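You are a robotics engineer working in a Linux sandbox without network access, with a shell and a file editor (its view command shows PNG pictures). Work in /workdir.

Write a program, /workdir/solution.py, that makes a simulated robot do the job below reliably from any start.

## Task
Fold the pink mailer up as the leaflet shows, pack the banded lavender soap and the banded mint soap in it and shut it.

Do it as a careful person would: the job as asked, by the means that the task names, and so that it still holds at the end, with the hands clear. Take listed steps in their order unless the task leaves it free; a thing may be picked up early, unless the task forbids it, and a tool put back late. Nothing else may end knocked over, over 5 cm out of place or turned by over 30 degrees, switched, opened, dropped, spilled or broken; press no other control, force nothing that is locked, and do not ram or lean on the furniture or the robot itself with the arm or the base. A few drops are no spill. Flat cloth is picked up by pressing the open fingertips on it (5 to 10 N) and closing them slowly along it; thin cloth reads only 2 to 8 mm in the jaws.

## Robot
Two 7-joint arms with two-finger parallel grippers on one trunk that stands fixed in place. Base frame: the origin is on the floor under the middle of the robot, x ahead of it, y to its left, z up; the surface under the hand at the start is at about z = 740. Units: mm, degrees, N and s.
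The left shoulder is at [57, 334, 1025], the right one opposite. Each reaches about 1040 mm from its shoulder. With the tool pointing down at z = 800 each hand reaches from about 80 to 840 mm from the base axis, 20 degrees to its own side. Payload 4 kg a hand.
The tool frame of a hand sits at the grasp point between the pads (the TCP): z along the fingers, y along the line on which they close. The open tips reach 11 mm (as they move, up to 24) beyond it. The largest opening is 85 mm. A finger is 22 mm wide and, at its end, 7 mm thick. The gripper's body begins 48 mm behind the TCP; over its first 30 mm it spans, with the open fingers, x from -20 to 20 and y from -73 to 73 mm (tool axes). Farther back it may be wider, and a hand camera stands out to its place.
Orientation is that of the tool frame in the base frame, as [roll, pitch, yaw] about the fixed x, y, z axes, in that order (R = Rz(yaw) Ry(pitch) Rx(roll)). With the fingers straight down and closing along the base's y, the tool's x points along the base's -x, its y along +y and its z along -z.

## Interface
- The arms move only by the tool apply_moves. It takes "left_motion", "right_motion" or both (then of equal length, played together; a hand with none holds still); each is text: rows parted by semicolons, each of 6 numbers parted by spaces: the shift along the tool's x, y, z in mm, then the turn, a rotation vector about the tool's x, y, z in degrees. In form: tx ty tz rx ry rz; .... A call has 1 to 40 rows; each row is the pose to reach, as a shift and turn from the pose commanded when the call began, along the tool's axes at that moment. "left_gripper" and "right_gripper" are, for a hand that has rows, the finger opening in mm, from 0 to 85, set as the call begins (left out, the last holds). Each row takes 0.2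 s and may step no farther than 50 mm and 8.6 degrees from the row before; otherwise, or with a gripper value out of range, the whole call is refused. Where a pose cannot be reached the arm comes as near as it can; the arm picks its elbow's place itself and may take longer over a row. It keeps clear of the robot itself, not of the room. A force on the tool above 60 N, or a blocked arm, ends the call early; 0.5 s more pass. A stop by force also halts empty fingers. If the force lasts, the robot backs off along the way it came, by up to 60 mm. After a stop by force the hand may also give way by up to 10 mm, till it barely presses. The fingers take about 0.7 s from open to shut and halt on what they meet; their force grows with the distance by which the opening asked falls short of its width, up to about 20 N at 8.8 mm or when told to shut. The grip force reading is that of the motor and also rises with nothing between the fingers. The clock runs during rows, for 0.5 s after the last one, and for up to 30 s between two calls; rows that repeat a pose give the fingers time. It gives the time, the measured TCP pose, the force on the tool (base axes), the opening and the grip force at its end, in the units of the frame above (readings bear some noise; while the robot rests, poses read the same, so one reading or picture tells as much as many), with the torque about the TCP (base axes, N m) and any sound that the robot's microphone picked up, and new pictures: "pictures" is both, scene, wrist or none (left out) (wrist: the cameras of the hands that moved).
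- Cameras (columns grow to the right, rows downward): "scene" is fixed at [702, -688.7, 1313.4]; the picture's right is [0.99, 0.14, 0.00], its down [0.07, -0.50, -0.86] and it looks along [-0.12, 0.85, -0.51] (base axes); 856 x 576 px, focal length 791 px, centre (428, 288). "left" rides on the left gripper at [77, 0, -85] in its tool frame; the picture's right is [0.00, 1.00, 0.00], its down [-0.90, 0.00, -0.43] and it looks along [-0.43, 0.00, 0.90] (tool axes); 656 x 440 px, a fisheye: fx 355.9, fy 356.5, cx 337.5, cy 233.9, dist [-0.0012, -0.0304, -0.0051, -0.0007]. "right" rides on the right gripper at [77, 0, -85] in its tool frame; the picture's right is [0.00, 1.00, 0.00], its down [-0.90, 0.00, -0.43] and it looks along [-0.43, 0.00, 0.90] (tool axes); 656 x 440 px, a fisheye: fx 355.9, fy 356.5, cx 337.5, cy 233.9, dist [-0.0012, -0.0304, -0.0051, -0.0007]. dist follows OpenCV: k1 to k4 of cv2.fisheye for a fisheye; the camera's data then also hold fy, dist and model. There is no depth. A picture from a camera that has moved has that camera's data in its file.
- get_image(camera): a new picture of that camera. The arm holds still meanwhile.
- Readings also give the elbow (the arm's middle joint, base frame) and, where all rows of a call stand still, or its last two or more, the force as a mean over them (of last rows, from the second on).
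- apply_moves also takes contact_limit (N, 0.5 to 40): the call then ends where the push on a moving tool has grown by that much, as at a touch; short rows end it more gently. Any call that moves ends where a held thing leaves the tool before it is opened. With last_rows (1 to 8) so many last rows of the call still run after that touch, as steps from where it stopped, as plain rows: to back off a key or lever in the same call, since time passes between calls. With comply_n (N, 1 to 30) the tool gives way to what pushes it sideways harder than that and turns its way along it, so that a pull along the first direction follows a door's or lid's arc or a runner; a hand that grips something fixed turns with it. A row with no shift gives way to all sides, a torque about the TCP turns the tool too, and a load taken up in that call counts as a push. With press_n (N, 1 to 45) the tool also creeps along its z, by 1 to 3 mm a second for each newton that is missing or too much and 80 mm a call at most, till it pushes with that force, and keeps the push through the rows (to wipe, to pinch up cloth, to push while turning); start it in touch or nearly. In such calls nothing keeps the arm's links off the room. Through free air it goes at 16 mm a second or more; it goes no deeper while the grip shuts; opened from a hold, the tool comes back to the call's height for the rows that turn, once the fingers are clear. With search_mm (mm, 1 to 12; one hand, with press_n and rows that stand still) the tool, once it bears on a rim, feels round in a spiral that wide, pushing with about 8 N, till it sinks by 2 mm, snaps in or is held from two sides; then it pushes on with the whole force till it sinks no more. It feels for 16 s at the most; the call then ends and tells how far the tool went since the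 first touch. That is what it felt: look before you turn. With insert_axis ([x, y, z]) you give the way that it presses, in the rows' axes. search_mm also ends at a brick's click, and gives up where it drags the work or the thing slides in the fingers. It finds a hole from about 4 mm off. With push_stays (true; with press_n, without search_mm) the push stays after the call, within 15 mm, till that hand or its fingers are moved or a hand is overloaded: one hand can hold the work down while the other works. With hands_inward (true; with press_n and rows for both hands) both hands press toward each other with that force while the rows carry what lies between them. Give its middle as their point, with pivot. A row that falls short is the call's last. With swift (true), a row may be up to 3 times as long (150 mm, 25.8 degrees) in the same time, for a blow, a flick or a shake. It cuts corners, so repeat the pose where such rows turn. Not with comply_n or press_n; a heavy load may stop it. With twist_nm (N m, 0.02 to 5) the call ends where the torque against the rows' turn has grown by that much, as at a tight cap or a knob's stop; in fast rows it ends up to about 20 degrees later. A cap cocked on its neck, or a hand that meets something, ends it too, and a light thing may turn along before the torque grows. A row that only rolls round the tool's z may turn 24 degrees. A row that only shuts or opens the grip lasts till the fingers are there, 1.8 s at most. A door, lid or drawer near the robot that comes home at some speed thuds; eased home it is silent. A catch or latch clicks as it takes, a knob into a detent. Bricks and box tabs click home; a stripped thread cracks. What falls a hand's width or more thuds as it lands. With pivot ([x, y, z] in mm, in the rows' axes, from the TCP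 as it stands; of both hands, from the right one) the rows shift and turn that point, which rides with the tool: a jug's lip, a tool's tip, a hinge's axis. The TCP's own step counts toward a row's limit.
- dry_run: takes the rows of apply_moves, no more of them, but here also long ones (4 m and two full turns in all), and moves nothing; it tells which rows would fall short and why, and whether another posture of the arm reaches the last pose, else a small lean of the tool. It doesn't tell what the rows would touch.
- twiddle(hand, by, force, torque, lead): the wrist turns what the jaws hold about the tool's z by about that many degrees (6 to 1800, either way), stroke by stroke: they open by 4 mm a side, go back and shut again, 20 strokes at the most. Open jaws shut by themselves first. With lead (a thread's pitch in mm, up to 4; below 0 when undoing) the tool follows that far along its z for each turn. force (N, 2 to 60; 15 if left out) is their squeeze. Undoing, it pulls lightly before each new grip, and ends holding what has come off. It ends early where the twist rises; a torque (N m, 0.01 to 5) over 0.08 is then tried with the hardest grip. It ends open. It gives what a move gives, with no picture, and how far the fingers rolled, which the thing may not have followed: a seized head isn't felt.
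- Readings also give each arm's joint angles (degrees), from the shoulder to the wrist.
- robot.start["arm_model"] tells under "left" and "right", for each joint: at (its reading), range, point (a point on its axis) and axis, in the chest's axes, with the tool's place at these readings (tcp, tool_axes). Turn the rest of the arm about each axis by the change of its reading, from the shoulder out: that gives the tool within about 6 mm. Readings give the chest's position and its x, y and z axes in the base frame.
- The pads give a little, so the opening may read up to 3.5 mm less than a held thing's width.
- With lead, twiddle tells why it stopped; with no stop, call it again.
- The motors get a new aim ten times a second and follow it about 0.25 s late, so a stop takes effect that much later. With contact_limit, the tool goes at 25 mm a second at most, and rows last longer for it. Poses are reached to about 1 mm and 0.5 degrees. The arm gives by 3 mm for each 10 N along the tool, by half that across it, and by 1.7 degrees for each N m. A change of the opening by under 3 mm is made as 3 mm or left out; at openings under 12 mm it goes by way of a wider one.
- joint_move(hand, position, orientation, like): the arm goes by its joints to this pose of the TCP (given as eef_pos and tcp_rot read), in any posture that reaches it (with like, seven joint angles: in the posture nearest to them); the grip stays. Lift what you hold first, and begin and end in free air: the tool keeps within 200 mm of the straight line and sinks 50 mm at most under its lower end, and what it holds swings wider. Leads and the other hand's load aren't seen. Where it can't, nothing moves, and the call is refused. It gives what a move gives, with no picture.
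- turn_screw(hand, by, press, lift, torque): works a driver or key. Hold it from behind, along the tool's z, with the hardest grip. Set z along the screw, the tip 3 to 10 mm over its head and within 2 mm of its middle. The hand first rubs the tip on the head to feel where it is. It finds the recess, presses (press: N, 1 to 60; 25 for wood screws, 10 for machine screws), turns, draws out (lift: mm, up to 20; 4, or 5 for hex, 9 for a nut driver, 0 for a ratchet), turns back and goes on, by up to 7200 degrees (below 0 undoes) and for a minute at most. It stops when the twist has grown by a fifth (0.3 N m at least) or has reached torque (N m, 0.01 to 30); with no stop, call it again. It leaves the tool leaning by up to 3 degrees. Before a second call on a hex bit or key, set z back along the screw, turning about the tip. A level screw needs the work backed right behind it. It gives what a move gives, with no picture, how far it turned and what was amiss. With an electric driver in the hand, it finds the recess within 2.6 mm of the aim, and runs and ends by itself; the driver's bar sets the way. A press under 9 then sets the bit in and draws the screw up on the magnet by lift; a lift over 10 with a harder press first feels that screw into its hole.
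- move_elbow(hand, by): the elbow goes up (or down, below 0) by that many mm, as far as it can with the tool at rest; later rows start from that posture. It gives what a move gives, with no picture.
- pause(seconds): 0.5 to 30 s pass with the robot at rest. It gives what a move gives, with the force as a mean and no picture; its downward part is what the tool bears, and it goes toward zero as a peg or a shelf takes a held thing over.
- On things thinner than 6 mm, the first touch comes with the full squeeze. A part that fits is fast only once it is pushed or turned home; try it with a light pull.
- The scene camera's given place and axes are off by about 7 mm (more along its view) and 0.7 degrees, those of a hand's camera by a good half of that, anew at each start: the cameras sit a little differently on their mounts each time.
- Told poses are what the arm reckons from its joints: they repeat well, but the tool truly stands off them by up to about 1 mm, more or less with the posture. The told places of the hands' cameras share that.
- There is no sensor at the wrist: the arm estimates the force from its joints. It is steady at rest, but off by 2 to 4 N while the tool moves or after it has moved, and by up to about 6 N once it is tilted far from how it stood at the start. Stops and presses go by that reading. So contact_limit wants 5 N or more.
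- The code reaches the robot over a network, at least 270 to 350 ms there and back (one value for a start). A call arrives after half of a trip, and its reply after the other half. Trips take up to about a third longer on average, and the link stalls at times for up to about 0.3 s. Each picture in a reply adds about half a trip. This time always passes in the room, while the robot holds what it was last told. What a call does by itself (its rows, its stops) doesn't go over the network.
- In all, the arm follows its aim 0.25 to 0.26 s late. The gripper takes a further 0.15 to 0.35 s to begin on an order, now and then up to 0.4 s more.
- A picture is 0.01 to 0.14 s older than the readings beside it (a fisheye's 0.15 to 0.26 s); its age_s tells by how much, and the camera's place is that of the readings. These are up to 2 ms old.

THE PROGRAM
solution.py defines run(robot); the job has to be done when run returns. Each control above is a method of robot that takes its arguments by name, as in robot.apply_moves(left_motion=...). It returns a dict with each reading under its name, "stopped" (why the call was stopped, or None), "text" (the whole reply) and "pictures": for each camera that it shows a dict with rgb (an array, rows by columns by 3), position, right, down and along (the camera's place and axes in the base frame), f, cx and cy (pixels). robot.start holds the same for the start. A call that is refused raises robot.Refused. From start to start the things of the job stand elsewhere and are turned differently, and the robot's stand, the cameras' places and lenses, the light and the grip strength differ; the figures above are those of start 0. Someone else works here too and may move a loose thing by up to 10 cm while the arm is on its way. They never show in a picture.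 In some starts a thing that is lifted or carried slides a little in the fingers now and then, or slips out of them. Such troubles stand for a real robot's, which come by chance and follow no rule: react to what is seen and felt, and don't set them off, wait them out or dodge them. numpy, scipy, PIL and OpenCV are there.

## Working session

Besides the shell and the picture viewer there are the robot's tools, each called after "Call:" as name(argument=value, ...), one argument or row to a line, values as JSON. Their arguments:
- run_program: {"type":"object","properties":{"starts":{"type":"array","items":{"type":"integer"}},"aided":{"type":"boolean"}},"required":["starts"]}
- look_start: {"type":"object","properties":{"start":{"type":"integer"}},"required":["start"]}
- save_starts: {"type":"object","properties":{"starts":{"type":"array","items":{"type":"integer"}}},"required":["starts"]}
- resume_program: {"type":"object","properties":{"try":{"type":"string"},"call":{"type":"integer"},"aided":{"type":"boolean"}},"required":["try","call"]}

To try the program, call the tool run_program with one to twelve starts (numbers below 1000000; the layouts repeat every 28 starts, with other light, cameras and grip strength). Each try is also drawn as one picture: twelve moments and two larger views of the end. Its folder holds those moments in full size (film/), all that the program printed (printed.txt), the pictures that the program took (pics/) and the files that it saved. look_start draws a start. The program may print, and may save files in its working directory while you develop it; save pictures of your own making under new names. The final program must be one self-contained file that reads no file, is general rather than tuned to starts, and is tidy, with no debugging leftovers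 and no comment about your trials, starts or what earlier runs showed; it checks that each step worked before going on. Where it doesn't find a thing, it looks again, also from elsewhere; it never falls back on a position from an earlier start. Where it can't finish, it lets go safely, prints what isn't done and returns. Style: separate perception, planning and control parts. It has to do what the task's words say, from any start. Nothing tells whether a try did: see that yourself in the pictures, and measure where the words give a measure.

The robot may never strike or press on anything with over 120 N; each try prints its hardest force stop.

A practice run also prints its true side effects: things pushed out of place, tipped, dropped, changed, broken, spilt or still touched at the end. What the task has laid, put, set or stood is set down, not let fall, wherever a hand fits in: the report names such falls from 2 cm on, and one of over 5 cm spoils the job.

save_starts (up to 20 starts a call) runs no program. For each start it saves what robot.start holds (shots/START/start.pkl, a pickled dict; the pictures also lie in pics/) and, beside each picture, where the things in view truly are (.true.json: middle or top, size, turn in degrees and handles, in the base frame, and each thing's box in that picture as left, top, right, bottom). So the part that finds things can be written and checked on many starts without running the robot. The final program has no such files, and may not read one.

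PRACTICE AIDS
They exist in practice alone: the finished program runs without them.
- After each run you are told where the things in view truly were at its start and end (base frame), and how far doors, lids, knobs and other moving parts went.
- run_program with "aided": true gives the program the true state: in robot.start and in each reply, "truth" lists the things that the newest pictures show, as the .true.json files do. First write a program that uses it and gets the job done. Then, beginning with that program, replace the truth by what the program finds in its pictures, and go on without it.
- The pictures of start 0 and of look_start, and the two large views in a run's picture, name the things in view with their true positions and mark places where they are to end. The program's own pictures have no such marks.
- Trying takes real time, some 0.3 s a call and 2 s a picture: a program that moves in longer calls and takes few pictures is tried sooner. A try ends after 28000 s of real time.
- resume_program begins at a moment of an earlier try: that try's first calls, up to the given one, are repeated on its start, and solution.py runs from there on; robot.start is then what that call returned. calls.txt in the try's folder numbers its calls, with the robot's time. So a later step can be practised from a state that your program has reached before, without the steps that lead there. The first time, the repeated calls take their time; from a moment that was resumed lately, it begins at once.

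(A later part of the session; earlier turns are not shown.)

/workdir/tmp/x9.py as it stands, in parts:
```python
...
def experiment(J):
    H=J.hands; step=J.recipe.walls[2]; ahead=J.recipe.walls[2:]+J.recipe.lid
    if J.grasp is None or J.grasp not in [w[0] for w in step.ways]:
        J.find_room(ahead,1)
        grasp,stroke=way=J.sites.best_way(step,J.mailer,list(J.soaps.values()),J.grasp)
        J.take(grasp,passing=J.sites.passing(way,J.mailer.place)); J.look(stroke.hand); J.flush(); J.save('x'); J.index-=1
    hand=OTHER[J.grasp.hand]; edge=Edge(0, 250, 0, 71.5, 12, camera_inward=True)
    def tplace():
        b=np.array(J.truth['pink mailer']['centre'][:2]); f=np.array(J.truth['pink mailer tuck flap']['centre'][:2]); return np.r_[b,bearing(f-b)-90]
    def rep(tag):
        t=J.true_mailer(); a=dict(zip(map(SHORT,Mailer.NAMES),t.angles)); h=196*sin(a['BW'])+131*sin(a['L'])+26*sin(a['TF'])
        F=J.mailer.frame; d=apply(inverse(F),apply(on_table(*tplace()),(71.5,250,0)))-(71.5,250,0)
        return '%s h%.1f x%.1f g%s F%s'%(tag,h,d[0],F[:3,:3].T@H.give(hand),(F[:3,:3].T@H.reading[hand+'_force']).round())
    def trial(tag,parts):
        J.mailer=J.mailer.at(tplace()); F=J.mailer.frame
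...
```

```bash
cd /workdir && sed -i "s/^    hand=OTHER\[J.grasp.hand\]; edge=Edge/    H.picture('scene'); hand=OTHER[J.grasp.hand]; edge=Edge/" tmp/x9.py && ./mk runs/059_start299/state_131.pkl tmp/x9.py && cat src/60_control.py src/65_pilot.py src/70_job.py
```

```text
# ========================================================================================= control


class Trouble(Exception):
    """A step didn't go as it should."""


class Hands:
    """Moves the hands through absolute poses and keeps the robot's last readings."""

    def __init__(self, robot):
        self.robot, self.reading = robot, robot.start
        self.commanded = {hand: self.measured(hand) for hand in HANDS}
        self.aim = dict(self.commanded)
        self.width = {hand: round(self.reading[hand + '_grip_width']) for hand in HANDS}
        self.clicks = 0

    def measured(self, hand):
        return pose(self.reading[hand + '_eef_pos'], rot('xyz', self.reading[hand + '_tcp_rot']))

    def joints(self, hand):
        return np.array(self.reading[hand + '_joint angles'])

    def opening(self, hand):
        return self.reading[hand + '_grip_width']

    def give(self, hand):
        """How far the hand is pushed off its aim."""
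        return self.measured(hand)[:3, 3] - self.aim[hand][:3, 3]

    def call(self, control, **arguments):
        try:
            self.reading = getattr(self.robot, control)(**arguments)
        except self.robot.Refused as refusal:
            raise Trouble(f'the robot refused a move: {refusal}') from refusal
        self.clicks += (self.reading.get('heard') or '').count('click')
        if self.reading['stopped']:
            self.commanded = {hand: self.measured(hand) for hand in HANDS}
        return self.reading['stopped']

    def move(self, hand, poses, width=None, settle=0, step=40, carrying=False):
        """Takes a hand through poses in the base frame, while the other keeps its place and its push."""
        rows = subdivide(self.aim[hand], poses, step, min(8, step)) + poses[-1:] * settle
        interruptions = 0
        while rows:
            rows = subdivide(self.commanded[hand], rows[:1], 45, 8) + rows[1:]
            batch, rows = rows[:40], rows[40:]
            arguments = {hand + '_motion': self.rows_text(hand, batch)}
            if width not in (None, self.width[hand]):
                arguments[hand + '_gripper'] = self.width[hand] = width
            other = OTHER[hand]
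            if self.commanded[other] is not self.aim[other]:
                arguments[other + '_motion'] = self.rows_text(other, [self.aim[other]] * len(batch))
            self.commanded.update({hand: batch[-1], other: self.aim[other]})
            stopped = self.call('apply_moves', **arguments)
            self.aim[hand] = self.commanded[hand]
            if 'out of reach' in self.reading['text']:
                self.aim[hand] = self.commanded[hand] = self.measured(hand)
                raise Trouble(f'the {hand} hand fell short of a pose')
            if stopped:
                interruptions += 1
                if carrying or 'left the tool' not in stopped or interruptions > 3:
                    self.aim = dict(self.commanded)
                    raise Trouble(stopped)
                rows = batch[int(stopped.split('row ')[1].split()[0]) - 1:] + rows

    def rows_text(self, hand, poses):
        changes = [inverse(self.commanded[hand]) @ p for p in poses]
        return '; '.join(' '.join(f'{v:.3f}' for v in (*c[:3, 3], *to_rotvec(c[:3, :3]))) for c in changes)

    def play(self, hand, moves, frame, carrying=False):
        self.clicks = 0
        for move in moves:
            if 0 < move.clicks <= self.clicks:
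                continue
            self.move(hand, [frame @ p for p in move.poses], move.width, move.settle, move.step, carrying)
            if move.holds and not move.holds[0] <= self.opening(hand) <= move.holds[1]:
                raise Trouble(f'the {hand} jaws stopped at {self.opening(hand):.0f} mm')
            if move.push:
                missing = move.push / STIFFNESS - self.give(hand)[2]
                if missing > 6:
                    raise Trouble(f'the {hand} hand found nothing to press on')
                if missing > 1.5:
                    self.move(hand, [raised(self.aim[hand], -missing)])
            if move.dwell:
                self.call('pause', seconds=move.dwell)

    def lower(self, hand, goal):
        """Goes down to a pose, or till what the hand carries touches; gives the height that is left."""
        for _ in range(2):
            rows = self.rows_text(hand, subdivide(self.commanded[hand], [goal], 5, 8))
            self.commanded[hand] = goal
            stopped = self.call('apply_moves', contact_limit=8, **{hand + '_motion': rows})
            self.aim[hand] = self.commanded[hand]
            left = self.measured(hand)[2, 3] - goal[2, 3]
            if not stopped or left < 5:
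                break
        return left

    def swing(self, hand, goal, joints):
        """Goes by the joints, through free air, to a pose in a given posture."""
        self.aim[hand] = self.commanded[hand] = goal
        stopped = self.call('joint_move', hand=hand, position=goal[:3, 3].tolist(), like=joints.tolist(),
                            orientation=roll_pitch_yaw(goal[:3, :3]))
        if stopped:
            self.aim = dict(self.commanded)
            raise Trouble(stopped)

    def picture(self, camera):
        return self.robot.get_image(camera=camera)['pictures'][camera]



class Pilot:
    """Takes the hands from one piece of work to the next, and keeps track of the mailer and the soaps."""

    def __init__(self, robot):
        self.start, self.hands = robot.start, Hands(robot)
        self.cameras = {name: Camera(name) for name in ('scene',) + HANDS}
        self.planner = Planner(robot.start, Room())
        self.mailer = Mailer((500, 0, -90))
        self.soaps = {}  # places of the soaps that lie on the table
        self.grasp = self.grasp_place = None

    def view(self, camera):
        return View(self.hands.picture(camera), self.cameras[camera])

    def holds(self, hand):
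        return self.grasp is not None and self.grasp.hand == hand

    def balls(self, hand):
        return self.planner.arms[hand].balls(self.hands.joints(hand))

    def travel(self, hand, poses, carrying=False, make_room=True, passing=None):
        """Brings a hand over the first of some poses, in a posture that suits them all."""
        hands, planner, other = self.hands, self.planner, OTHER[hand]

        def trip():
            return Trip(hand, hands.joints(hand), hands.aim[hand], poses, self.mailer, self.balls(other), self.holds(other),
                        passing)

        way = planner.straight_way(trip())
        if way:
            hands.move(hand, way, step=45, carrying=carrying)
            if planner.suits(trip(), hands.joints(hand), way[-1]) > 14:
                return
        route = planner.route(trip())
        if route.score < 12 and make_room and not self.holds(other) and self.rest(other, make_room=False):
            route = planner.route(trip())
        if route.score < -25:
            raise Trouble(f'the {hand} arm has no free way')
        if route.rise[2, 3] > hands.aim[hand][2, 3] + 1:
            hands.move(hand, [route.rise], step=45, carrying=carrying)
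        for goal, joints in route.swings:
            hands.swing(hand, goal, joints)

    def rest(self, hand, make_room=True):
        """Takes a hand out of the way; tells whether it had to move."""
        goal = self.planner.resting_pose(hand, self.mailer.place)
        moves = np.linalg.norm(goal[:3, 3] - self.hands.aim[hand][:3, 3]) > 60
        if moves:
            self.travel(hand, [goal], make_room=make_room)
        return moves

    def perform(self, stroke, then=(), passing=None):
        frame = self.mailer.frame
        poses = [frame @ p for p in poses_of(stroke.moves)] + list(then)
        self.travel(stroke.hand, poses + [frame @ stroke.path[-1]] * stroke.ENDS_FREE, passing=passing)
        self.hands.play(stroke.hand, stroke.moves, frame)

    def take(self, grasp, then=(), passing=None):
        if self.release() == OTHER[grasp.hand]:
            self.rest(OTHER[grasp.hand])
        self.perform(grasp, then, passing)
        self.grasp, self.grasp_place = grasp, self.mailer.place

    def release(self):
        """Lets go of the mailer; gives the hand that held it."""
        grasp, self.grasp = self.grasp, None
        if grasp:
            self.hands.play(grasp.hand, grasp.release, on_table(*self.grasp_place))
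        return grasp and grasp.hand

    def view_from_above(self, hand, target, camera, height=340):
        others = self.balls(OTHER[hand]) if self.holds(OTHER[hand]) else None
        self.travel(hand, [self.planner.look_pose(hand, target, camera, height, others)])
        if self.hands.width[hand] < 60:
            self.hands.move(hand, [self.hands.aim[hand]], 85)
        return self.view(hand)

    def look(self, hand, camera=-90, crease=None, variants=({},)):
        """Brings the mailer's place and angles, and the soaps' places, up to date; gives the hand's view."""
        for turn in (0, 90, -90):
            middle = self.mailer.locate(EDGE_PANELS, EDGE_POINTS).mean(0) * (0, 0.7, 0) + (20 * SIDE[hand], 0, 0)
            views = [self.view_from_above(hand, apply(self.mailer.frame, middle)[:2], self.mailer.place[2] + camera + turn),
                     self.view('scene')]
            mailer = find_mailer(views, self.mailer, crease, variants)
            if mailer:
                self.mailer = mailer
                for name, place in self.soaps.items():
                    seen = locate_soap(views, name, self.planner.room, place)
                    self.soaps[name] = place if seen is None else seen
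                return views[0]
        raise Trouble("the mailer doesn't look as it should")

    def survey(self):
        """Finds the blank, then views it from all round to calibrate the cameras and to map the table."""
        cameras = list(self.cameras.values())
        views = [View(picture, self.cameras[name]) for name, picture in self.start['pictures'].items()]
        for hand in HANDS:
            self.hands.move(hand, [raised(self.hands.aim[hand], TABLE_Z + 370 - self.hands.aim[hand][2, 3])], step=45)
        for hand, y in (('left', 250), ('right', -250), ('left', 550), ('right', -550)):
            blank = find_blank(views, cameras)
            if blank:
                self.mailer = blank
                views = self.view_all_round()
                blank = find_blank(views, cameras)
                if blank and all(EdgeMatch(view, blank, 3).misses < 40 for view in views):
                    self.mailer = blank
                    self.planner.room = Room(views, blank)
                    found = {name: locate_soap(views, name, self.planner.room) for name in SOAPS}
                    self.soaps = {name: place for name, place in found.items() if place is not None}
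                    return
            for camera in cameras:
                camera.error = np.zeros(6)
            views = [self.view_from_above(hand, np.array([500, y]), 0, 380), self.view('scene')]
        raise Trouble("the flat mailer wasn't found")

    def view_all_round(self):
        middle = apply(self.mailer.frame, (0, 60, 0))[:2]
        ahead, views = bearing(middle), []
        self.rest('right')
        for hand in HANDS:
            for distance, way, camera in ((0, 0, 180), (170, 0, 0), (150, 90, 90)):
                way = ahead - SIDE[hand] * way
                target = middle + distance * np.array([cos(way), sin(way)])
                views.append(self.view_from_above(hand, target, ahead - SIDE[hand] * camera, 380))
            self.rest(hand)
        return views + [self.view('scene')]

    def search_soap(self, name):
        """Looks for a soap where it was last seen, and then all round the mailer."""
        last = self.soaps.pop(name, None)
        middle = self.mailer.place[:2]
        targets = [] if last is None else [last[:2]]
        for target in targets + [middle + shift for shift in ((0, 230), (0, -230), (220, 0))]:
            hand = min(HANDS, key=lambda hand: np.linalg.norm(target - self.planner.arms[hand].shoulder[:2]))
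            views = [self.view_from_above(hand, target, bearing(target), 360), self.view('scene')]
            place = locate_soap(views, name, self.planner.room)
            if place is not None:
                self.soaps[name] = place
                return
        raise Trouble(f"the {name} soap wasn't found")

    def come_free(self):
        """After a trouble: opens the jaws a little and draws the hands back the way that they point."""
        for hand in HANDS:
            now = self.hands.measured(hand)
            if not self.holds(hand) and now[2, 3] < TABLE_Z + 250:
                self.hands.move(hand, [self.hands.aim[hand]], min(85, round(self.hands.opening(hand)) + 12), settle=2)
                self.hands.move(hand, [backed(now, 80)], step=20)
        self.release()


# ========================================================================================= the job


class Job(Pilot):
    TRIES = 4

    def __init__(self, robot):
        super().__init__(robot)
        self.recipe, self.sites = Recipe(), None
        self.packed = {}   # where each packed soap lies in the box
        self.carried = None

    def tasks(self):
        walls, lid = self.recipe.walls, self.recipe.lid
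        yield 'finding the things', self.begin
        for i, step in enumerate(walls):
            yield f'folding the {step.crease}', partial(self.fold, step, walls[i:] + lid)
        for name in SOAPS:
            yield f'packing the {name} soap', partial(self.pack, name)
        for i, step in enumerate(lid):
            yield f'folding the {step.crease}', partial(self.fold, step, lid[i:], len(lid) - i)
        yield 'taking the hands away', self.stand_back

    def run(self):
        tasks = list(self.tasks())
        for done, (name, task) in enumerate(tasks):
            if not self.persist(name, task):
                self.persist('taking the hands away', self.stand_back)
                print('Not done:', ', '.join(dict.fromkeys(name for name, _ in tasks[done:-1])))
                return
        print('The mailer is folded, packed and shut.')

    def persist(self, name, task):
        for attempt in range(self.TRIES):
            try:
                if attempt:
                    self.put_down_safely()
                    self.come_free()
                task(again=attempt > 0)
                return True
            except Trouble as trouble:
                print(f'Trouble in {name}: {trouble}')
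        return False

    def begin(self, again):
        self.survey()
        self.sites = Sites(self.planner)
        for name in set(SOAPS) - set(self.soaps):
            self.search_soap(name)

    def stand_back(self, again):
        self.put_down_safely()
        self.release()
        for hand in HANDS:
            self.rest(hand)

    # ------------------------------------------------------------------------------------- folding

    def fold(self, step, ahead, together=1, again=False):
        if again:
            self.check(step, step.ways[0][1].hand)
            if step.is_done(self.mailer):
                return
        ahead = [step.fitted_to(self.mailer)] + ahead[1:]
        for _ in range(4):
            self.find_room(ahead, together, choosy=again)
            place = self.mailer.place
            grasp, stroke = way = self.sites.best_way(ahead[0], self.mailer, list(self.soaps.values()), self.grasp)
            self.clear_away(spread_over([place], low_parts(way)))
            if grasp is None or grasp is not self.grasp or distance_between(self.grasp_place, place) > 4:
                if grasp:
                    self.take(grasp, passing=self.sites.passing(way, place))
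                else:
                    self.release()
                self.look(stroke.hand)
            if distance_between(self.mailer.place, place) <= (4 if grasp else 15):
                break
        else:
            raise Trouble("the mailer doesn't stay where it is")
        self.perform(stroke)
        self.mailer = step.result(self.mailer)
        self.check(step, stroke.hand)
        if not step.is_done(self.mailer):
            raise Trouble(f'it stands at {self.mailer[step.crease]:.0f} degrees')

    def check(self, step, hand):
        self.look(hand, step.camera, step.crease, step.variants)

    def find_room(self, steps, together, choosy=False):
        """Slides the mailer, if need be, to where the arms can do the next steps."""
        can_pinch = self.mailer['front wall'] > 55
        for enough in [13 if choosy else 11 if can_pinch else 8] + [7] * 4:
            path = self.sites.next_place(self.mailer, steps, list(self.soaps.values()), together, enough)
            if len(path) == 1:
                return
            grasps = self.recipe.pinches if can_pinch else self.recipe.presses
            grasp, path = self.sites.grasp_to_slide(grasps, path)
            swept = spread_over(path[1:], lying_parts(self.mailer))
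            self.clear_away(np.hstack([swept.reshape(1, -1, 4), spread_over(path[:1], grasp.low)]), margin=4)
            poses = [on_table(*place) @ grasp.grip for place in path]
            self.take(grasp, poses + list(on_table(*path[-1]) @ grasp.path[::-1]))
            self.look(OTHER[grasp.hand])
            if distance_between(self.mailer.place, path[0]) < 10:
                self.rest(OTHER[grasp.hand], make_room=False)
                self.slide(grasp, poses, path[-1])
                self.look(OTHER[grasp.hand] if can_pinch else self.release())
        raise Trouble('no place was reached at which the arms have room')

    def slide(self, grasp, poses, goal):
        pressing = inverse(on_table(*self.grasp_place)) @ self.hands.aim[grasp.hand]
        try:
            self.hands.move(grasp.hand, poses + [on_table(*goal) @ pressing], step=16)
        finally:
            self.grasp_place = place_of(self.hands.aim[grasp.hand] @ inverse(pressing))
            self.mailer = self.mailer.at(self.grasp_place)

    # ------------------------------------------------------------------------------------- the soaps

    def clear_away(self, balls, margin=8):
        for name in list(self.soaps):
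            if soaps_met([self.soaps[name]], balls, margin).any():
                self.release()
                self.set_aside(name, self.pick_up(name, self.recipe.fetching_grips), balls[0])

    def pack(self, name, again):
        if again:
            self.look_into_box(HANDS[0])
        while name not in self.packed:
            self.find_room(self.recipe.lid, len(self.recipe.lid))
            self.release()
            if again or name not in self.soaps:
                self.search_soap(name)
            halves = [half for half in SIDE if all(np.sign(x) != SIDE[half] for x, _ in self.packed.values())] or list(SIDE)
            if self.sites.pick(self.soaps[name], self.recipe.packing_grips, self.mailer, halves).score < 7:
                self.set_aside(name, self.pick_up(name, self.recipe.fetching_grips), np.zeros((0, 4)))
            pick = self.pick_up(name, self.recipe.packing_grips, halves)
            self.put_down(pick, pick.grip.in_box(pick.half, self.mailer.frame), pick.grip.size + 8)
            self.look_into_box(pick.hand)
            if name not in self.packed:
                raise Trouble("it doesn't show in the box")

    def look_into_box(self, hand):
        view = self.look(hand)
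        for name in SOAPS:
            spot = soap_in_box(view, name, self.mailer)
            if spot is not None:
                self.packed[name] = spot
                self.soaps.pop(name, None)

    def pick_up(self, name, grips, halves=()):
        """Goes over a soap, looks at it once more from there and takes it."""
        for _ in range(4):
            expected = self.soaps[name]
            pick = self.sites.pick(expected, grips, self.mailer, halves)
            if pick.score < 0:
                raise Trouble(f'the {name} soap is out of reach')
            hand, grip = pick.hand, pick.grip
            frame = grip.frame(expected, pick.turn)
            self.travel(hand, [frame @ p for p in poses_of(grip.hover + grip.take)])
            self.hands.play(hand, grip.hover, frame)
            seen = locate_soap([self.view(hand)], name, self.planner.room, expected)
            if seen is None:
                self.search_soap(name)
                continue
            self.soaps[name] = seen = np.r_[seen[:2], expected[2] + wrap(seen[2] - expected[2], 180)]
            if distance_between(seen, expected) < 14:
                self.hands.play(hand, grip.take[:2], grip.frame(seen, pick.turn))
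                self.carried, pick.name = pick, name
                self.hands.play(hand, grip.take[2:], grip.frame(seen, pick.turn), carrying=True)
                return pick
        raise Trouble(f"the {name} soap doesn't stay where it is")

    def set_aside(self, name, pick, balls):
        """Sets the soap that a hand carries down within easy reach, clear of the mailer and of some balls."""
        balls = np.vstack([balls, spread_over([self.mailer.place], lying_parts(self.mailer))[0]])
        others = [place for other, place in self.soaps.items() if other != name]
        frame = self.sites.spot_aside(pick, self.soaps[name], self.mailer, balls, others, self.recipe.packing_grips)
        if frame is None:
            raise Trouble(f'there is no free spot for the {name} soap')
        self.put_down(pick, frame @ pick.grip.grip, min(85, pick.grip.size + 24))
        self.soaps[name] = pick.grip.soap_place(frame)

    def put_down(self, pick, laid, opening):
        hands, hand = self.hands, pick.hand
        self.travel(hand, [raised(laid, 85), laid], carrying=True)
        hands.move(hand, [raised(laid, 85)], carrying=True)
        self.check_grip()
        if hands.lower(hand, raised(laid, -2)) > SOAP[2] + 9:
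            hands.move(hand, [raised(laid, 85)], carrying=True)
            raise Trouble('the soap met something on its way down')
        self.check_grip()
        self.carried = None
        hands.move(hand, [hands.aim[hand]], opening, settle=3)
        hands.move(hand, [backed(hands.aim[hand], 100)], step=25)

    def check_grip(self):
        if self.hands.opening(self.carried.hand) < SOAP[2] - 5:
            self.carried = None
            raise Trouble('the soap slipped out')

    def put_down_safely(self):
        """After a trouble: a soap that is still in the jaws goes back to the table."""
        pick = self.carried
        if pick and self.hands.opening(pick.hand) > SOAP[2] - 5:
            self.set_aside(pick.name, pick, np.zeros((0, 4)))
        self.carried = None


def run(robot):
    Job(robot).run()
```

Call:
resume_program(
  try="060_start299",
  call=131,
  aided=true,
)

```text
start 299: the program ran to its end; ended at 341 s after 1 calls; force stops 0; side effects: mailer is still touched; picture: runs/061_start299/film.png
truly, at the start (base frame, mm): pink mailer middle [455.0, -587.0, 741.0], turned -44.0 degrees; banded lavender soap middle [605.0, -272.0, 749.0], turned 54.0 degrees; pink mailer inside top [457.0, -584.0, 743.0], turned -44.0 degrees; banded mint soap middle [695.0, -720.0, 749.0], turned 105.0 degrees; pink mailer back wall middle [515.0, -524.0, 741.0], turned to -0.0 degrees (shut 90.0, open 0.0); pink mailer left back ear middle [436.0, -450.0, 741.0], turned to 0.0 degrees (shut 90.0, open 0.0); pink mailer left outer wall middle [368.0, -502.0, 741.0], turned to -0.0 degrees (shut 90.0, open 0.0); pink mailer left wall top middle [342.0, -477.0, 741.0], turned to 0.0 degrees (shut 90.0, open 0.0); pink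 mailer front wall middle [395.0, -648.0, 741.0], turned to 0.0 degrees (shut 90.0, open 0.0); pink mailer left front ear middle [317.0, -572.0, 741.0], turned to -0.0 degrees (shut 90.0, open 0.0); pink mailer left lid wing middle [501.0, -393.0, 741.0], turned to 0.0 degrees (shut 90.0, open 0.0); pink mailer lid middle [574.0, -463.0, 741.0], turned to -0.0 degrees (shut 90.0, open 0.0); pink mailer left inner wall middle [317.0, -453.0, 741.0], turned to 0.0 degrees (shut 90.0, open 0.0); pink mailer right back ear middle [592.0, -601.0, 741.0], turned to 0.0 degrees (shut 90.0, open 0.0); pink mailer right outer wall middle [542.0, -671.0, 741.0], turned to -0.0 degrees (shut 90.0, open 0.0); pink mailer right front ear middle [474.0, -723.0, 741.0], turned to -0.0 degrees (shut 90.0, open 0.0)
truly, at the end (base frame, mm): pink mailer middle [381.0, -361.0, 741.0], turned -90.0 degrees; banded lavender soap middle [341.0, -801.0, 749.0], turned -60.0 degrees; pink mailer inside top [385.0, -361.0, 743.0], turned -90.0 degrees; banded mint soap middle [695.0, -720.0, 749.0], turned 105.0 degrees; pink mailer front wall middle [322.0, -361.0, 773.0], turned to 80.6 degrees (shut 90.0, open 0.0); pink mailer back wall middle [468.0, -361.0, 741.0], turned to 0.0 degrees (shut 90.0, open 0.0); pink mailer right outer wall middle [382.0, -482.0, 742.0], turned to 0.0 degrees (shut 90.0, open 0.0); pink mailer left outer wall middle [381.0, -240.0, 742.0], turned to 0.1 degrees (shut 90.0, open 0.0); pink mailer right front ear middle [320.0, -470.0, 772.0], turned to -5.0 degrees (shut 90.0, open 0.0); pink mailer left front ear middle [320.0, -253.0, 772.0], turned to -5.0 degrees (shut 90.0, open 0.0); pink mailer right back ear middle [467.0, -470.0, 742.0], turned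 to 0.3 degrees (shut 90.0, open 0.0); pink mailer left back ear middle [466.0, -252.0, 742.0], turned to 0.3 degrees (shut 90.0, open 0.0); pink mailer right wall top middle [382.0, -518.0, 742.0], turned to 0.4 degrees (shut 90.0, open 0.0); pink mailer left wall top middle [381.0, -204.0, 742.0], turned to -0.1 degrees (shut 90.0, open 0.0); pink mailer lid middle [553.0, -361.0, 742.0], turned to 0.0 degrees (shut 90.0, open 0.0); pink mailer right lid wing middle [553.0, -462.0, 742.0], turned to 0.1 degrees (shut 90.0, open 0.0)
truly, parts that move: pink mailer back wall turns from 90 (shut) to 0 (open) degrees: -0 at the start, -0 to -0 on the way, 0 at the end; pink mailer left back ear turns from 90 (shut) to 0 (open) degrees: 0 at the start, 0 to 0.3 on the way, 0.3 at the end; pink mailer left outer wall turns from 90 (shut) to 0 (open) degrees: -0 at the start, -0 to 0.1 on the way, 0.1 at the end; pink mailer left wall top turns from 90 (shut) to 0 (open) degrees: 0 at the start, -0.1 to 0 on the way, -0.1 at the end; pink mailer front wall turns from 90 (shut) to 0 (open) degrees: 0 at the start, 0 to 80.6 on the way, 80.6 at the end; pink mailer left front ear turns from 90 (shut) to 0 (open) degrees: -0 at the start, -5 to -0 on the way, -5 at the end; pink mailer left lid wing turns from 90 (shut) to 0 (open) degrees: 0 at the start, 0 to 0 on the way, 0 at the end; pink mailer lid turns from 90 (shut) to 0 (open) degrees: -0 at the start, -0 to -0 on the way, 0 at the end
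Traceback (most recent call last):
  File "solution.py", line 2164, in run
    try: experiment(job) if 'experiment' in globals() else job.run()
         ~~~~~~~~~~^^^^^
  File "solution.py", line 2229, in experiment
    print('place',tplace(),J.mailer.place)
                  ~~~~~~^^
  File "solution.py", line 2211, in tplace
    b=np.array(J.truth['pink mailer']['centre'][:2]); f=np.array(J.truth['pink mailer tuck flap']['centre'][:2]); return np.r_[b,bearing(f-b)-90]
                                                                 ~~~~~~~^^^^^^^^^^^^^^^^^^^^^^^^^
KeyError: 'pink mailer tuck flap'

FW81 BW0 L0 TF0 LOW0 LWT-0 LIW0 LFE-5 LBE0 LW0 ROW0 RWT0 RIW0 RFE-5 RBE0 RW0
calls 132 sim 340 real 2 {}
```

```bash
cd /workdir && sed -i "s/^    H.picture('scene'); hand=OTHER\[J.grasp.hand\]; edge=Edge/    hand=OTHER[J.grasp.hand]; J.look(hand); print(list(J.truth)); edge=Edge/" tmp/x9.py && sed -i "s/J.truth\['pink mailer tuck flap'\]/J.truth.get('pink mailer tuck flap',J.truth['pink mailer lid'])/" tmp/x9.py && ./mk runs/059_start299/state_131.pkl tmp/x9.py && tail -42 solution.py | head -20 | cut -c1-200
```

```text
    meet = [edge.finger(X + gap, z, lead, yaw=yaw) for gap, z in ((8, 8), (6,3),(4, z0), (0,z0), (-squeeze, z0))]
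    meet += meet[-1:] * wait
    lift = [edge.finger(X - squeeze - follow * z / rise, z + z0, lead, yaw=yaw, roll=roll(z)) for z in (rise / 2, rise)]
    lift.append(spun(lift[-1], lead, X - squeeze - follow))
    lift.append(spun(lift[-1], -lead, X - squeeze - follow - spin))
    return meet, lift, roll(rise)
def experiment(J):
    H=J.hands; step=J.recipe.walls[2]; ahead=J.recipe.walls[2:]+J.recipe.lid
    if J.grasp is None or J.grasp not in [w[0] for w in step.ways]:
        J.find_room(ahead,1)
        grasp,stroke=way=J.sites.best_way(step,J.mailer,list(J.soaps.values()),J.grasp)
        J.take(grasp,passing=J.sites.passing(way,J.mailer.place)); J.look(stroke.hand); J.flush(); J.save('x'); J.index-=1
    hand=OTHER[J.grasp.hand]; J.look(hand); print(list(J.truth)); edge=Edge(0, 250, 0, 71.5, 12, camera_inward=True)
    def tplace():
        b=np.array(J.truth['pink mailer']['centre'][:2]); f=np.array(J.truth.get('pink mailer tuck flap',J.truth['pink mailer lid'])['centre'][:2]); return np.r_[b,bearing(f-b)-90]
    def rep(tag):
        t=J.true_mailer(); a=dict(zip(map(SHORT,Mailer.NAMES),t.angles)); h=196*sin(a['BW'])+131*sin(a['L'])+26*sin(a['TF'])
        F=J.mailer.frame; d=apply(inverse(F),apply(on_table(*tplace()),(71.5,250,0)))-(71.5,250,0)
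        return '%s h%.1f x%.1f g%s F%s'%(tag,h,d[0],F[:3,:3].T@H.give(hand),(F[:3,:3].T@H.reading[hand+'_force']).round())
    def trial(tag,parts):
```

Call:
resume_program(
  try="061_start299",
  call=131,
  aided=true,
)

```text
start 299: the program ran to its end; ended at 422 s after 42 calls; force stops 0; side effects: mailer is still touched; picture: runs/062_start299/film.png
truly, at the start (base frame, mm): pink mailer middle [455.0, -587.0, 741.0], turned -44.0 degrees; banded lavender soap middle [605.0, -272.0, 749.0], turned 54.0 degrees; pink mailer inside top [457.0, -584.0, 743.0], turned -44.0 degrees; banded mint soap middle [695.0, -720.0, 749.0], turned 105.0 degrees; pink mailer back wall middle [515.0, -524.0, 741.0], turned to -0.0 degrees (shut 90.0, open 0.0); pink mailer left back ear middle [436.0, -450.0, 741.0], turned to 0.0 degrees (shut 90.0, open 0.0); pink mailer left outer wall middle [368.0, -502.0, 741.0], turned to -0.0 degrees (shut 90.0, open 0.0); pink mailer left wall top middle [342.0, -477.0, 741.0], turned to 0.0 degrees (shut 90.0, open 0.0); pink mailer front wall middle [395.0, -648.0, 741.0], turned to 0.0 degrees (shut 90.0, open 0.0); pink mailer left front ear middle [317.0, -572.0, 741.0], turned to -0.0 degrees (shut 90.0, open 0.0); pink mailer left lid wing middle [501.0, -393.0, 741.0], turned to 0.0 degrees (shut 90.0, open 0.0); pink mailer lid middle [574.0, -463.0, 741.0], turned to -0.0 degrees (shut 90.0, open 0.0); pink mailer left inner wall middle [317.0, -453.0, 741.0], turned to 0.0 degrees (shut 90.0, open 0.0); pink mailer right back ear middle [592.0, -601.0, 741.0], turned to 0.0 degrees (shut 90.0, open 0.0); pink mailer right outer wall middle [542.0, -671.0, 741.0], turned to -0.0 degrees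 (shut 90.0, open 0.0); pink mailer right front ear middle [474.0, -723.0, 741.0], turned to -0.0 degrees (shut 90.0, open 0.0)
truly, at the end (base frame, mm): pink mailer middle [381.0, -366.0, 741.0], turned -71.0 degrees; banded lavender soap middle [341.0, -801.0, 749.0], turned -60.0 degrees; pink mailer inside top [385.0, -365.0, 743.0], turned -71.0 degrees; banded mint soap middle [695.0, -720.0, 749.0], turned 105.0 degrees; pink mailer front wall middle [325.0, -386.0, 773.0], turned to 80.2 degrees (shut 90.0, open 0.0); pink mailer back wall middle [463.0, -339.0, 742.0], turned to 0.0 degrees (shut 90.0, open 0.0); pink mailer right lid wing middle [576.0, -407.0, 742.0], turned to 0.1 degrees (shut 90.0, open 0.0); pink mailer right outer wall middle [420.0, -481.0, 742.0], turned to 0.1 degrees (shut 90.0, open 0.0); pink mailer left outer wall middle [342.0, -252.0, 742.0], turned to 0.1 degrees (shut 90.0, open 0.0); pink mailer right front ear middle [358.0, -489.0, 772.0], turned to -5.0 degrees (shut 90.0, open 0.0); pink mailer left front ear middle [288.0, -283.0, 772.0], turned to -5.0 degrees (shut 90.0, open 0.0); pink mailer right back ear middle [497.0, -442.0, 742.0], turned to 0.3 degrees (shut 90.0, open 0.0); pink mailer left back ear middle [427.0, -236.0, 742.0], turned to 0.3 degrees (shut 90.0, open 0.0); pink mailer tuck flap middle [620.0, -285.0, 742.0], turned to 0.2 degrees (shut 90.0, open 0.0); pink mailer lid middle [543.0, -311.0, 742.0], turned to -0.1 degrees (shut 90.0, open 0.0); pink mailer right wall top middle [432.0, -515.0, 742.0], turned to 0.4 degrees (shut 90.0, open 0.0)
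truly, parts that move: pink mailer back wall turns from 90 (shut) to 0 (open) degrees: -0 at the start, -0 to 3.3 on the way, 0 at the end; pink mailer left back ear turns from 90 (shut) to 0 (open) degrees: 0 at the start, 0 to 0.3 on the way, 0.3 at the end; pink mailer left outer wall turns from 90 (shut) to 0 (open) degrees: -0 at the start, -0 to 0.2 on the way, 0.1 at the end; pink mailer left wall top turns from 90 (shut) to 0 (open) degrees: 0 at the start, -0.1 to 0 on the way, -0.1 at the end; pink mailer front wall turns from 90 (shut) to 0 (open) degrees: 0 at the start, 0 to 80.6 on the way, 80.2 at the end; pink mailer left front ear turns from 90 (shut) to 0 (open) degrees: -0 at the start, -5 to -0 on the way, -5 at the end; pink mailer left lid wing turns from 90 (shut) to 0 (open) degrees: 0 at the start, 0 to 0 on the way, 0 at the end; pink mailer lid turns from 90 (shut) to 0 (open) degrees: -0 at the start, -0.1 to 2.2 on the way, -0.1 at the end
['pink mailer', 'banded lavender soap', 'pink mailer inside', 'banded mint soap', 'pink mailer front wall', 'pink mailer back wall', 'pink mailer right outer wall', 'pink mailer left outer wall', 'pink mailer right front ear', 'pink mailer left front ear', 'pink mailer right back ear', 'pink mailer left back ear', 'pink mailer right wall top', 'pink mailer left wall top', 'pink mailer lid', 'pink mailer right lid wing']
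place [ 381. -361.  -90.] [ 382.2 -362.2  -89.8]
hold [-2.7, 3.6, 16.1] [ 1.2 -2.6 14.3]
push  h0.0 x-2.0 g[ 2.4 -0.   0.7] F[4. 0. 0.]| h0.0 x-3.0 g[2.1 0.1 0.7] F[ 4.  1. -1.]| h0.0 x-3.0 g[2.  0.1 0.7] F[ 4.  1. -0.]| h0.0 x-6.9 g[1.8 0.2 0.8] F[ 3. -0. -0.]   end h0.0 
old  h0.0 x-2.0 g[2.9 0.  0.5] F[3. 1. 1.]| h1.3 x-5.0 g[1.  0.  0.1] F[ 3.  1. -1.]| h0.7 x-8.0 g[-0.3  0.2  0.2] F[-0.  2. -1.]   end h0.7 
follow  h1.9 x-5.9 g[ 1.1  1.1 -0.2] F[ 4.  1. -1.]| h0.1 x-10.0 g[ 0.8  0.2 -0.1] F[ 3.  2. -1.]   end h0.1 
follow1  h0.8 x-15.2 g[ 0.5  0.1 -0.3] F[-0.  3.  1.]   end h0.8 
hold [-4.0, 9.3, 23.4] [ 1.7 -2.9 21. ]
push  h0.5 x-1.9 g[3.1 0.2 0.8] F[ 2. -1.  0.]| h0.5 x-1.9 g[3.  0.2 0.8] F[ 2. -1.  0.]| h0.5 x-1.9 g[3.  0.3 0.8] F[ 2. -1.  0.]| h0.3 x-6.0 g[3.5 0.3 0.7] F[ 3.  0. -1.]   end h0.1 
old  h0.3 x0.0 g[ 4.5 -0.4  0.5] F[4. 1. 1.]| h5.5 x-1.9 g[3.7 0.3 0.1] F[ 3.  2. -0.]| h16.4 x-8.2 g[ 0.6 -0.2 -0.1] F[ 0. -1. -2.]   end h0.1 
follow  h3.4 x-5.1 g[1.9 0.7 0.8] F[ 2.  2. -1.]| h3.4 x-8.2 g[2.6 1.  1. ] F[ 4.  2. -2.]   end h1.5 
follow1  h16.1 x-14.8 g[ 0.5 -0.   0.7] F[ 2.  1. -1.]   end h-0.1
[ 381.  -366.   -71.3]
FW80 BW0 L-0 TF0 LOW0 LWT-0 LIW0 LFE-5 LBE0 LW0 ROW0 RWT0 RIW0 RFE-5 RBE0 RW0
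calls 173 sim 422 real 91 {'apply_moves': [39, 70], 'joint_move': [1, 13]}
```

```bash
cd /workdir && cat src/55_steps.py src/57_sites.py; cat tmp/ed.py
```

```text
class Stroke:
    """Moves of one hand in the frame of the thing that it works on, with what is needed to judge them."""

    ENDS_FREE = True

    def __init__(self, hand, moves, side=None):
        self.hand, self.moves = hand, on_side(side or hand, moves)
        self.approach(Mailer((0, 0, 0)))
        balls, width = [], 0
        for move in self.moves:
            width = width if move.width is None else move.width
            body = np.vstack([np.pad(finger_outline(width)[::11], ((0, 0), (0, 1))), HAND_BALLS[4:]])
            balls += [np.c_[apply(p, body[:, :3]), body[:, 3]] for p in move.poses]
        balls = np.vstack(balls)
        self.low = np.unique(np.round(balls[balls[:, 2] - balls[:, 3] < 35] / 5), axis=0) * 5

    def approach(self, mailer):
        """Sets the path to judge by: it begins and ends above what stands up from the mailer."""
        poses = [mailer.frame @ p for p in poses_of(self.moves)]
        drop, rise = (lifted_clear(poses[i], keep_out(mailer)) for i in (0, -1))
        self.path = inverse(mailer.frame) @ key_poses([drop] + poses + [rise] * self.ENDS_FREE)


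class Grasp(Stroke):
    """A hold on the mailer by one of the hands."""

    ENDS_FREE = False

    def __init__(self, hand, hold, side=None):
        super().__init__(hand, hold.down, side)
        self.release = on_side(side or hand, hold.up)
        touch, self.grip = on_side(side or hand, [Move([hold.touch, hold.grip])])[0].poses
        width = [move.width for move in hold.down if move.width is not None][-1]
        self.feet = apply(touch, [(0, y * width / 2, fingertip_reach(width)) for y in (-1, 1)])


@dataclass
class Step:
    """A fold, with the ways to make it: each a grasp, or None, and the other hand's stroke."""
    crease: str
    ways: list
    angle: float         # at which the crease should come to rest
    least: float         # and the least that will do
    camera: float = -90  # bearing, in the mailer's frame, from which that is best seen
    along: dict = field(default_factory=dict)   # other creases that are set with it
    before: dict = field(default_factory=dict)  # and their angles till then
    remedy: 'Step' = None                       # what to do if it has sprung open again

    def is_done(self, mailer):
        return mailer[self.crease] >= self.least

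    @property
    def variants(self):
        """How the other creases may stand after a try."""
        return [self.along] + [self.before] * bool(self.along) + ([self.remedy.before] if self.remedy else [])

    def fitted_to(self, mailer):
        sprung = self.remedy and all(abs(mailer[name] - angle) < 20 for name, angle in self.remedy.before.items())
        return self.remedy if sprung else self

    def result(self, mailer):
        return mailer.bent({**self.along, self.crease: self.angle})


class Recipe:
    """The steps of the leaflet in their order, the grasps to slide the mailer by, and the grips for a soap."""

    def __init__(self):
        def way(grasps, hand, moves):
            return grasps[OTHER[hand]], Stroke(hand, moves)

        def either(hold, moves):
            return [(Grasp(OTHER[hand], hold), Stroke(hand, moves)) for hand in HANDS]

        pinch = {hand: Grasp(hand, Pinch()) for hand in HANDS}
        rim = {hand: Grasp(hand, hold_on_rim()) for hand in HANDS}
        front, back, side = FrontWall(), BackWall(), SideWall()
        self.walls = [Step('front wall', either(front.holds[0], front.lift), 42, 25),
                      Step('front wall', either(front.holds[1], front.crease), 82, 68,
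                           along={'left front ear': -6, 'right front ear': -6}),
                      Step('back wall', either(back.holds[0], back.lift), 30, 16),
                      Step('back wall', either(back.holds[1], back.crease), 99, 86,
                           along={'front wall': 67, 'left back ear': -43, 'right back ear': -43})]
        self.walls += [Step(f'{hand} {name} ear', [way(pinch, hand, fold_ear(end))], 82, 55, -90 * end,
                            along={'front wall': 90, 'back wall': 88})
                       for hand in ('right', 'left') for name, end in (('back', 1), ('front', -1))]
        self.walls.append(Step('back wall', [way(pinch, 'left', right_back_wall())], 91, 84))
        for hand, grasps in (('left', pinch), ('right', rim)):
            roll = Step(f'{hand} outer wall', [way(grasps, hand, side.roll)], 90, 82,
                        along={f'{hand} wall top': 92, f'{hand} inner wall': 88, f'{hand} front ear': 90,
                               f'{hand} back ear': 90, 'front wall': 89, 'back wall': 88})
            roll.remedy = replace(roll, ways=[way(grasps, hand, right_back_wall() + side.roll_again)],
                                  before={f'{hand} wall top': 36, f'{hand} inner wall': 66})
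            self.walls += [roll, Step(roll.crease, [way(grasps, hand, side.seat)], 90, 82)]
        self.lid = [Step('tuck flap', [way(rim, hand, fold_tuck(camera)) for hand in HANDS for camera in (0, 180)], 56, 40)]
        self.lid += [Step(f'{hand} wing', [way(rim, hand, fold_wing())], 102, 80) for hand in ('right', 'left')]
        self.lid.append(Step('lid', [(None, Stroke(hand, Lid(camera, tilt).moves))
                                     for hand in HANDS for camera in (180, 0) for tilt in (30, 12)], 90, 84,
                             along={'tuck flap': 88, 'left wing': 90, 'right wing': 90}))
        mailer = Mailer((0, 0, 0))
        for step in self.walls + self.lid:
            step.before = {name: mailer[name] for name in step.along}
            for stroke in [stroke for way in step.ways for stroke in way if stroke]:
                stroke.approach(mailer)
            if step.remedy:
                step.remedy.ways[0][1].approach(mailer.bent({**step.remedy.before, step.crease: 45}))
            mailer = step.result(mailer)
        self.pinches = list(pinch.values())
        self.presses = [Grasp(hand, Hold.on_blank(120, 0, lean, camera, 85, force=16), side)
                        for lean in (0, 25, -25) for hand in HANDS for side in SIDE for camera in (0, 180)]
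        self.packing_grips = [SoapGrip(8, -90), SoapGrip(29, 90)]
        self.fetching_grips = [SoapGrip(tilt, 90, size) for size in SOAP[1::-1] for tilt in (0, 20, 35, 50)]


class Sites:
    """Finds places on the table at which both arms can do some steps, and ways to slide the mailer there."""

    GOOD, FAIR = 14.0, 8.0
    GRID = np.stack(np.meshgrid(np.arange(340, 661, 20), np.arange(-600, 601, 30), np.arange(-140, -29, 10)), -1).reshape(-1, 3)
    BASE = np.array([(x * HALF_WIDTH, y * HALF_DEPTH, 0) for x in (-1, 1) for y in (-1, 1)])

    def __init__(self, planner):
        self.planner, self.room = planner, planner.room
        self.known = {}
        self.soap_cost = 2  # of a soap that has to be moved out of the way; grows when there is no room for it

    def support(self, points, places):
        return self.room.lookup(self.room.to_edge, placed(places, points)).min(-1)

    def around(self, mailer, places):
        """Room between the mailer's panels and the things on the table."""
        points = placed(places, mailer.locate(EDGE_PANELS[::4], EDGE_POINTS[::4])) + (0, 0, TABLE_Z)
        return self.room.lookup(self.room.space, points).min(-1)

    def judge(self, way, places):
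        """For each place, the score of a way to fold and the joints along its stroke."""
        (grasp, stroke), planner = way, self.planner
        frames, each = np.array([on_table(*place) for place in places])[:, None], np.arange(len(places))
        limits, others = np.inf, None
        if grasp:
            courses, scores = planner.work_scores(grasp.hand, frames @ grasp.path)
            balls = planner.arms[grasp.hand].balls(courses[:, :, -1])
            apart = np.linalg.norm(balls - planner.arms[stroke.hand].shoulder, axis=-1).mean(-1)
            best = (np.minimum(scores, self.GOOD) + apart / 30).argmax(1)
            limits, others = np.minimum(scores[each, best], self.support(grasp.feet, places)), balls[each, best, None, None]
        courses, scores = planner.work_scores(stroke.hand, frames @ stroke.path, others=others, hands_too=False)
        return np.minimum(limits, scores.max(1)), courses[each, scores.argmax(1)]

    def way_scores(self, way, places, soaps):
        known = self.known.setdefault(way, {})
        new = [place for place in map(tuple, places) if place not in known]
        if new:
            known.update(zip(new, self.judge(way, new)[0]))
        return np.array([known[place] for place in map(tuple, places)]), soaps_met(soaps, spread_over(places, low_parts(way)))

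    def passing(self, way, place):
        """The balls of the arm that folds, along its stroke."""
        return self.planner.arms[way[1].hand].balls(self.judge(way, [place])[1][0])

    def best_way(self, step, mailer, soaps, grasp):
        """The best way to do a step where the mailer is, keeping to the present grasp if there is little in it."""
        def merit(way):
            (score,), (met,) = self.way_scores(way, [mailer.place], soaps)
            return min(score, self.GOOD + 4) - 2 * self.soap_cost * met.sum() + 3 * (way[0] is grasp)

        return max(step.ways, key=merit)

    def slide(self, mailer, goal, soaps):
        """A way to the goal that keeps the mailer on the table and off the things on it, and the soaps that it meets."""
        middle = mailer.locate(EDGE_PANELS, EDGE_POINTS).mean(0, keepdims=True)
        ends = placed([mailer.place, goal], middle)[:, 0, :2]
        turn = wrap(goal[2] - mailer.place[2])
        share = np.linspace(0, 1, 4 + int(max(abs(turn) / 8, np.linalg.norm(ends[1] - ends[0]) / 20)))
        bulges = [(0, 0)] + [(size * cos(a), size * sin(a)) for size in (40, 90) for a in range(0, 360, 45)]
        paths, costs = [], []
        for total in [turn] + [turn - 360 * np.sign(turn)] * int(abs(turn) > 120):
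            for timing in (share, np.clip(2 * share - 1, 0, 1), np.clip(2 * share, 0, 1)):
                for bulge in bulges:
                    line = ends[0] + np.outer(share, ends[1] - ends[0]) + np.outer(sin(180 * share), bulge)
                    yaws = mailer.place[2] + total * timing
                    paths.append(np.c_[placed(np.c_[line, yaws], -middle)[:, 0, :2], yaws])
                    costs.append(np.linalg.norm(bulge) / 100 + 0.3 * (timing is not share) + abs(total) / 200)
        paths = np.array(paths)
        places, shape = paths.reshape(-1, 3), paths.shape[:2]
        around, under = self.around(mailer, places).reshape(shape), self.support(self.BASE, places).reshape(shape)
        free = (around.min(1) >= min(30, around[0, 0])) & (under.min(1) >= min(0, under[0, 0] - 10))
        met = soaps_met(soaps, spread_over(places, lying_parts(mailer)), margin=4).reshape(*shape, -1)[:, 1:].any(1)
        best = np.where(free, np.array(costs) + 2 * self.soap_cost * met.sum(1), np.inf).argmin()
        return (paths[best], met[best]) if free[best] else (None, None)

    def step_scores(self, steps, places, soaps, floors):
        """The worst of the steps' scores for each place, and the soaps met; places are given up under their floors."""
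        scores, met = np.full(len(places), self.GOOD), np.zeros((len(places), len(soaps)), bool)
        for step in steps:
            alive = np.flatnonzero(scores > floors)
            if not len(alive):
                break
            way_scores, way_met = map(np.array, zip(*(self.way_scores(way, places[alive], soaps) for way in step.ways)))
            best = (np.minimum(way_scores, self.GOOD) - self.soap_cost * way_met.sum(-1)).argmax(0), np.arange(len(alive))
            scores[alive] = np.minimum(scores[alive], way_scores[best])
            met[alive] |= way_met[best]
        return scores, met

    def choose(self, mailer, steps, soaps, least):
        """The way to the best place for some steps, which is a single place if it is best to stay, or None."""
        places = np.vstack([mailer.place, self.GRID[self.support(self.BASE, self.GRID) > -10]])
        change = places - mailer.place
        costs = 2.5 + np.linalg.norm(change[:, :2], axis=1) / 100 + abs(wrap(change[:, 2])) / 60
        around = self.around(mailer, places) - 20
        costs[0], around[0] = 0, np.inf
        limits = np.minimum(self.GOOD, np.minimum(self.support(self.BASE, places) / 2 + 6, around))
        order = np.array([i for i in np.argsort(costs - limits) if limits[i] > least], int)
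        best, best_merit = None, -np.inf
        for batch in np.split(order, np.arange(60, len(order), 60)):
            batch = batch[limits[batch] - costs[batch] > best_merit]
            scores, met = self.step_scores(steps, places[batch], soaps, np.maximum(least, best_merit + costs[batch]))
            merits = np.minimum(scores, limits[batch]) - costs[batch] - self.soap_cost * met.sum(1)
            merits[scores <= least] = -np.inf
            for i in np.argsort(-merits):
                if merits[i] <= best_merit:
                    break
                path, swept = self.slide(mailer, places[batch[i]], soaps) if batch[i] else (places[:1], met[i])
                merit = -np.inf if path is None else merits[i] - self.soap_cost * (swept & ~met[i]).sum()
                if merit > best_merit:
                    best, best_merit = path, merit
        return best

    def next_place(self, mailer, steps, soaps, together, enough):
        """Stays if the first few steps score enough here; else gives the way to where as many as possible can be done."""
        here = mailer.place[None]
        score = self.step_scores(steps[:together], here, soaps, -np.inf)[0][0]
        if min(score, self.support(self.BASE, here)[0] / 2 + 8) > enough:
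            return here
        for count, least in [(n, self.FAIR) for n in range(len(steps), together - 1, -1)] + [(together, 4), (together, 0)]:
            path = self.choose(mailer, steps[:count], soaps, least)
            if path is not None:
                return path if distance_between(path[-1], mailer.place) > 15 else here
        return here

    def grasp_to_slide(self, grasps, path):
        """The grasp that takes the mailer farthest along a way, and that part of the way."""
        for share in (1, 0.7, 0.4):
            part = path[:max(2, round(share * len(path)))]
            frames = np.array([on_table(*place) for place in part])

            def merit(grasp):
                poses = np.concatenate([frames[0] @ grasp.path, frames @ grasp.grip, frames[-1] @ grasp.path[::-1]])
                return min(self.planner.work_scores(grasp.hand, poses[None])[1].max(), self.support(grasp.feet, part).min())

            merits = np.minimum([merit(grasp) for grasp in grasps], self.GOOD + 6) - np.arange(len(grasps)) / len(grasps)
            if merits.max() > 8:
                break
        return grasps[merits.argmax()], part

    def soap_score(self, hand, poses, mailer):
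        path = key_poses([raised(poses[0], 20)] + poses)
        return min(self.GOOD, self.planner.work_scores(hand, path[None], box=keep_out(mailer))[1].max())

    def pick(self, soap, grips, mailer, halves=()):
        """The best hand, grip and frame to take a soap by, with its score and, of some halves of the box, the one to lay it in."""
        choices = []
        for hand in HANDS:
            for rank, grip in enumerate(grips):
                laid = {half: grip.in_box(half, mailer.frame) for half in halves}
                limits = {half: self.planner.work_scores(hand, np.array([[raised(p, 200), raised(p, 100), p]]))[1].max()
                          for half, p in laid.items()} or {None: self.GOOD}
                half = max(limits, key=lambda half: min(limits[half], self.GOOD) + (half != hand))
                for turn in (0, 180):
                    frame = grip.frame(soap, turn)
                    score = min(limits[half], self.soap_score(hand, [frame @ p for p in poses_of(grip.hover + grip.take)], mailer))
                    choices.append((score - rank * 0.8, Pick(hand, grip, turn, half, score)))
        return max(choices, key=lambda choice: choice[0])[1]

    def spot_aside(self, pick, soap, mailer, balls, other_soaps, next_grips):
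        """A frame in which a soap can be set down out of the way of some balls, and taken up again, or None."""
        shoulder = self.planner.arms[pick.hand].shoulder[:2]
        spots = np.stack(np.meshgrid(np.arange(200, 800, 20.0), np.arange(-1000, 1000, 20.0)), -1).reshape(-1, 2)
        reach = np.linalg.norm(spots - shoulder, axis=1)
        room = np.minimum(self.room.lookup(self.room.to_edge, spots) + 15, self.room.lookup(self.room.to_things, spots))
        spots, room, reach = (a[(reach > 300) & (reach < 720) & (room > 50)] for a in (spots, room, reach))
        balls = np.vstack([balls] + [(x, y, 0, 55) for x, y, _ in other_soaps])
        gaps = np.array([(np.linalg.norm(balls[:, :2] - spot, axis=1) - balls[:, 3]).min() for spot in spots])
        costs = (np.linalg.norm(spots - soap[:2], axis=1) / 4 + np.maximum(reach, 620) / 2
                 - np.minimum(gaps, 130) - 2 * np.minimum(room, 80))
        poses = poses_of(pick.grip.hover + pick.grip.take)
        for least in (self.FAIR, 3):
            for i in [i for i in np.argsort(costs) if gaps[i] > 55][:60]:
                for turn in (0, 45, -45):
                    frame = on_table(*spots[i], bearing(spots[i] - shoulder) - 90 + turn)
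                    if (self.soap_score(pick.hand, [frame @ p for p in poses], mailer) > least
                            and self.pick(pick.grip.soap_place(frame), next_grips, mailer).score > least + 3):
                        return frame
        self.soap_cost += 6
        return None


@dataclass
class Pick:
    hand: str
    grip: SoapGrip
    turn: float
    half: str
    score: float
    name: str = None


def low_parts(way):
    return np.vstack([stroke.low for stroke in way if stroke])


def lying_parts(mailer):
    """Points (as balls) of the panels that are low enough to push a soap."""
    points = mailer.locate(EDGE_PANELS[::2], EDGE_POINTS[::2])
    return np.pad(points[points[:, 2] < 25], ((0, 0), (0, 1)))


def spread_over(places, balls):
    """Balls of the mailer's frame for each of some places."""
    return np.dstack([placed(places, balls[:, :3]), np.tile(balls[:, 3], (len(places), 1))])


def soaps_met(soaps, balls, margin=8):
    """For each set of balls, which of the soaps it comes near."""
    met = np.zeros((len(balls), len(soaps)), bool)
    half = np.array([SOAP[1], SOAP[0], 2 * SOAP[2]]) / 2
    for i, (x, y, yaw) in enumerate(soaps if balls.size else ()):
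        met[:, i] = box_clearance(balls[..., :3], balls[..., 3], pose((x, y, 0), rot('z', yaw)), -half, half) < margin
    return met
def _p(path): return '/workdir/'+path if '/' in path else '/workdir/src/%s.py'%path
def sub(path,old,new,count=1):
    path=_p(path); s=open(path).read(); assert old in s,(path,old); open(path,'w').write(s.replace(old,new,count))
def cut(path,first,last,new):
    path=_p(path); s=open(path).read(); a=s.index(first); b=s.index(last,a) if last else len(s); open(path,'w').write(s[:a]+new+s[b:])
```

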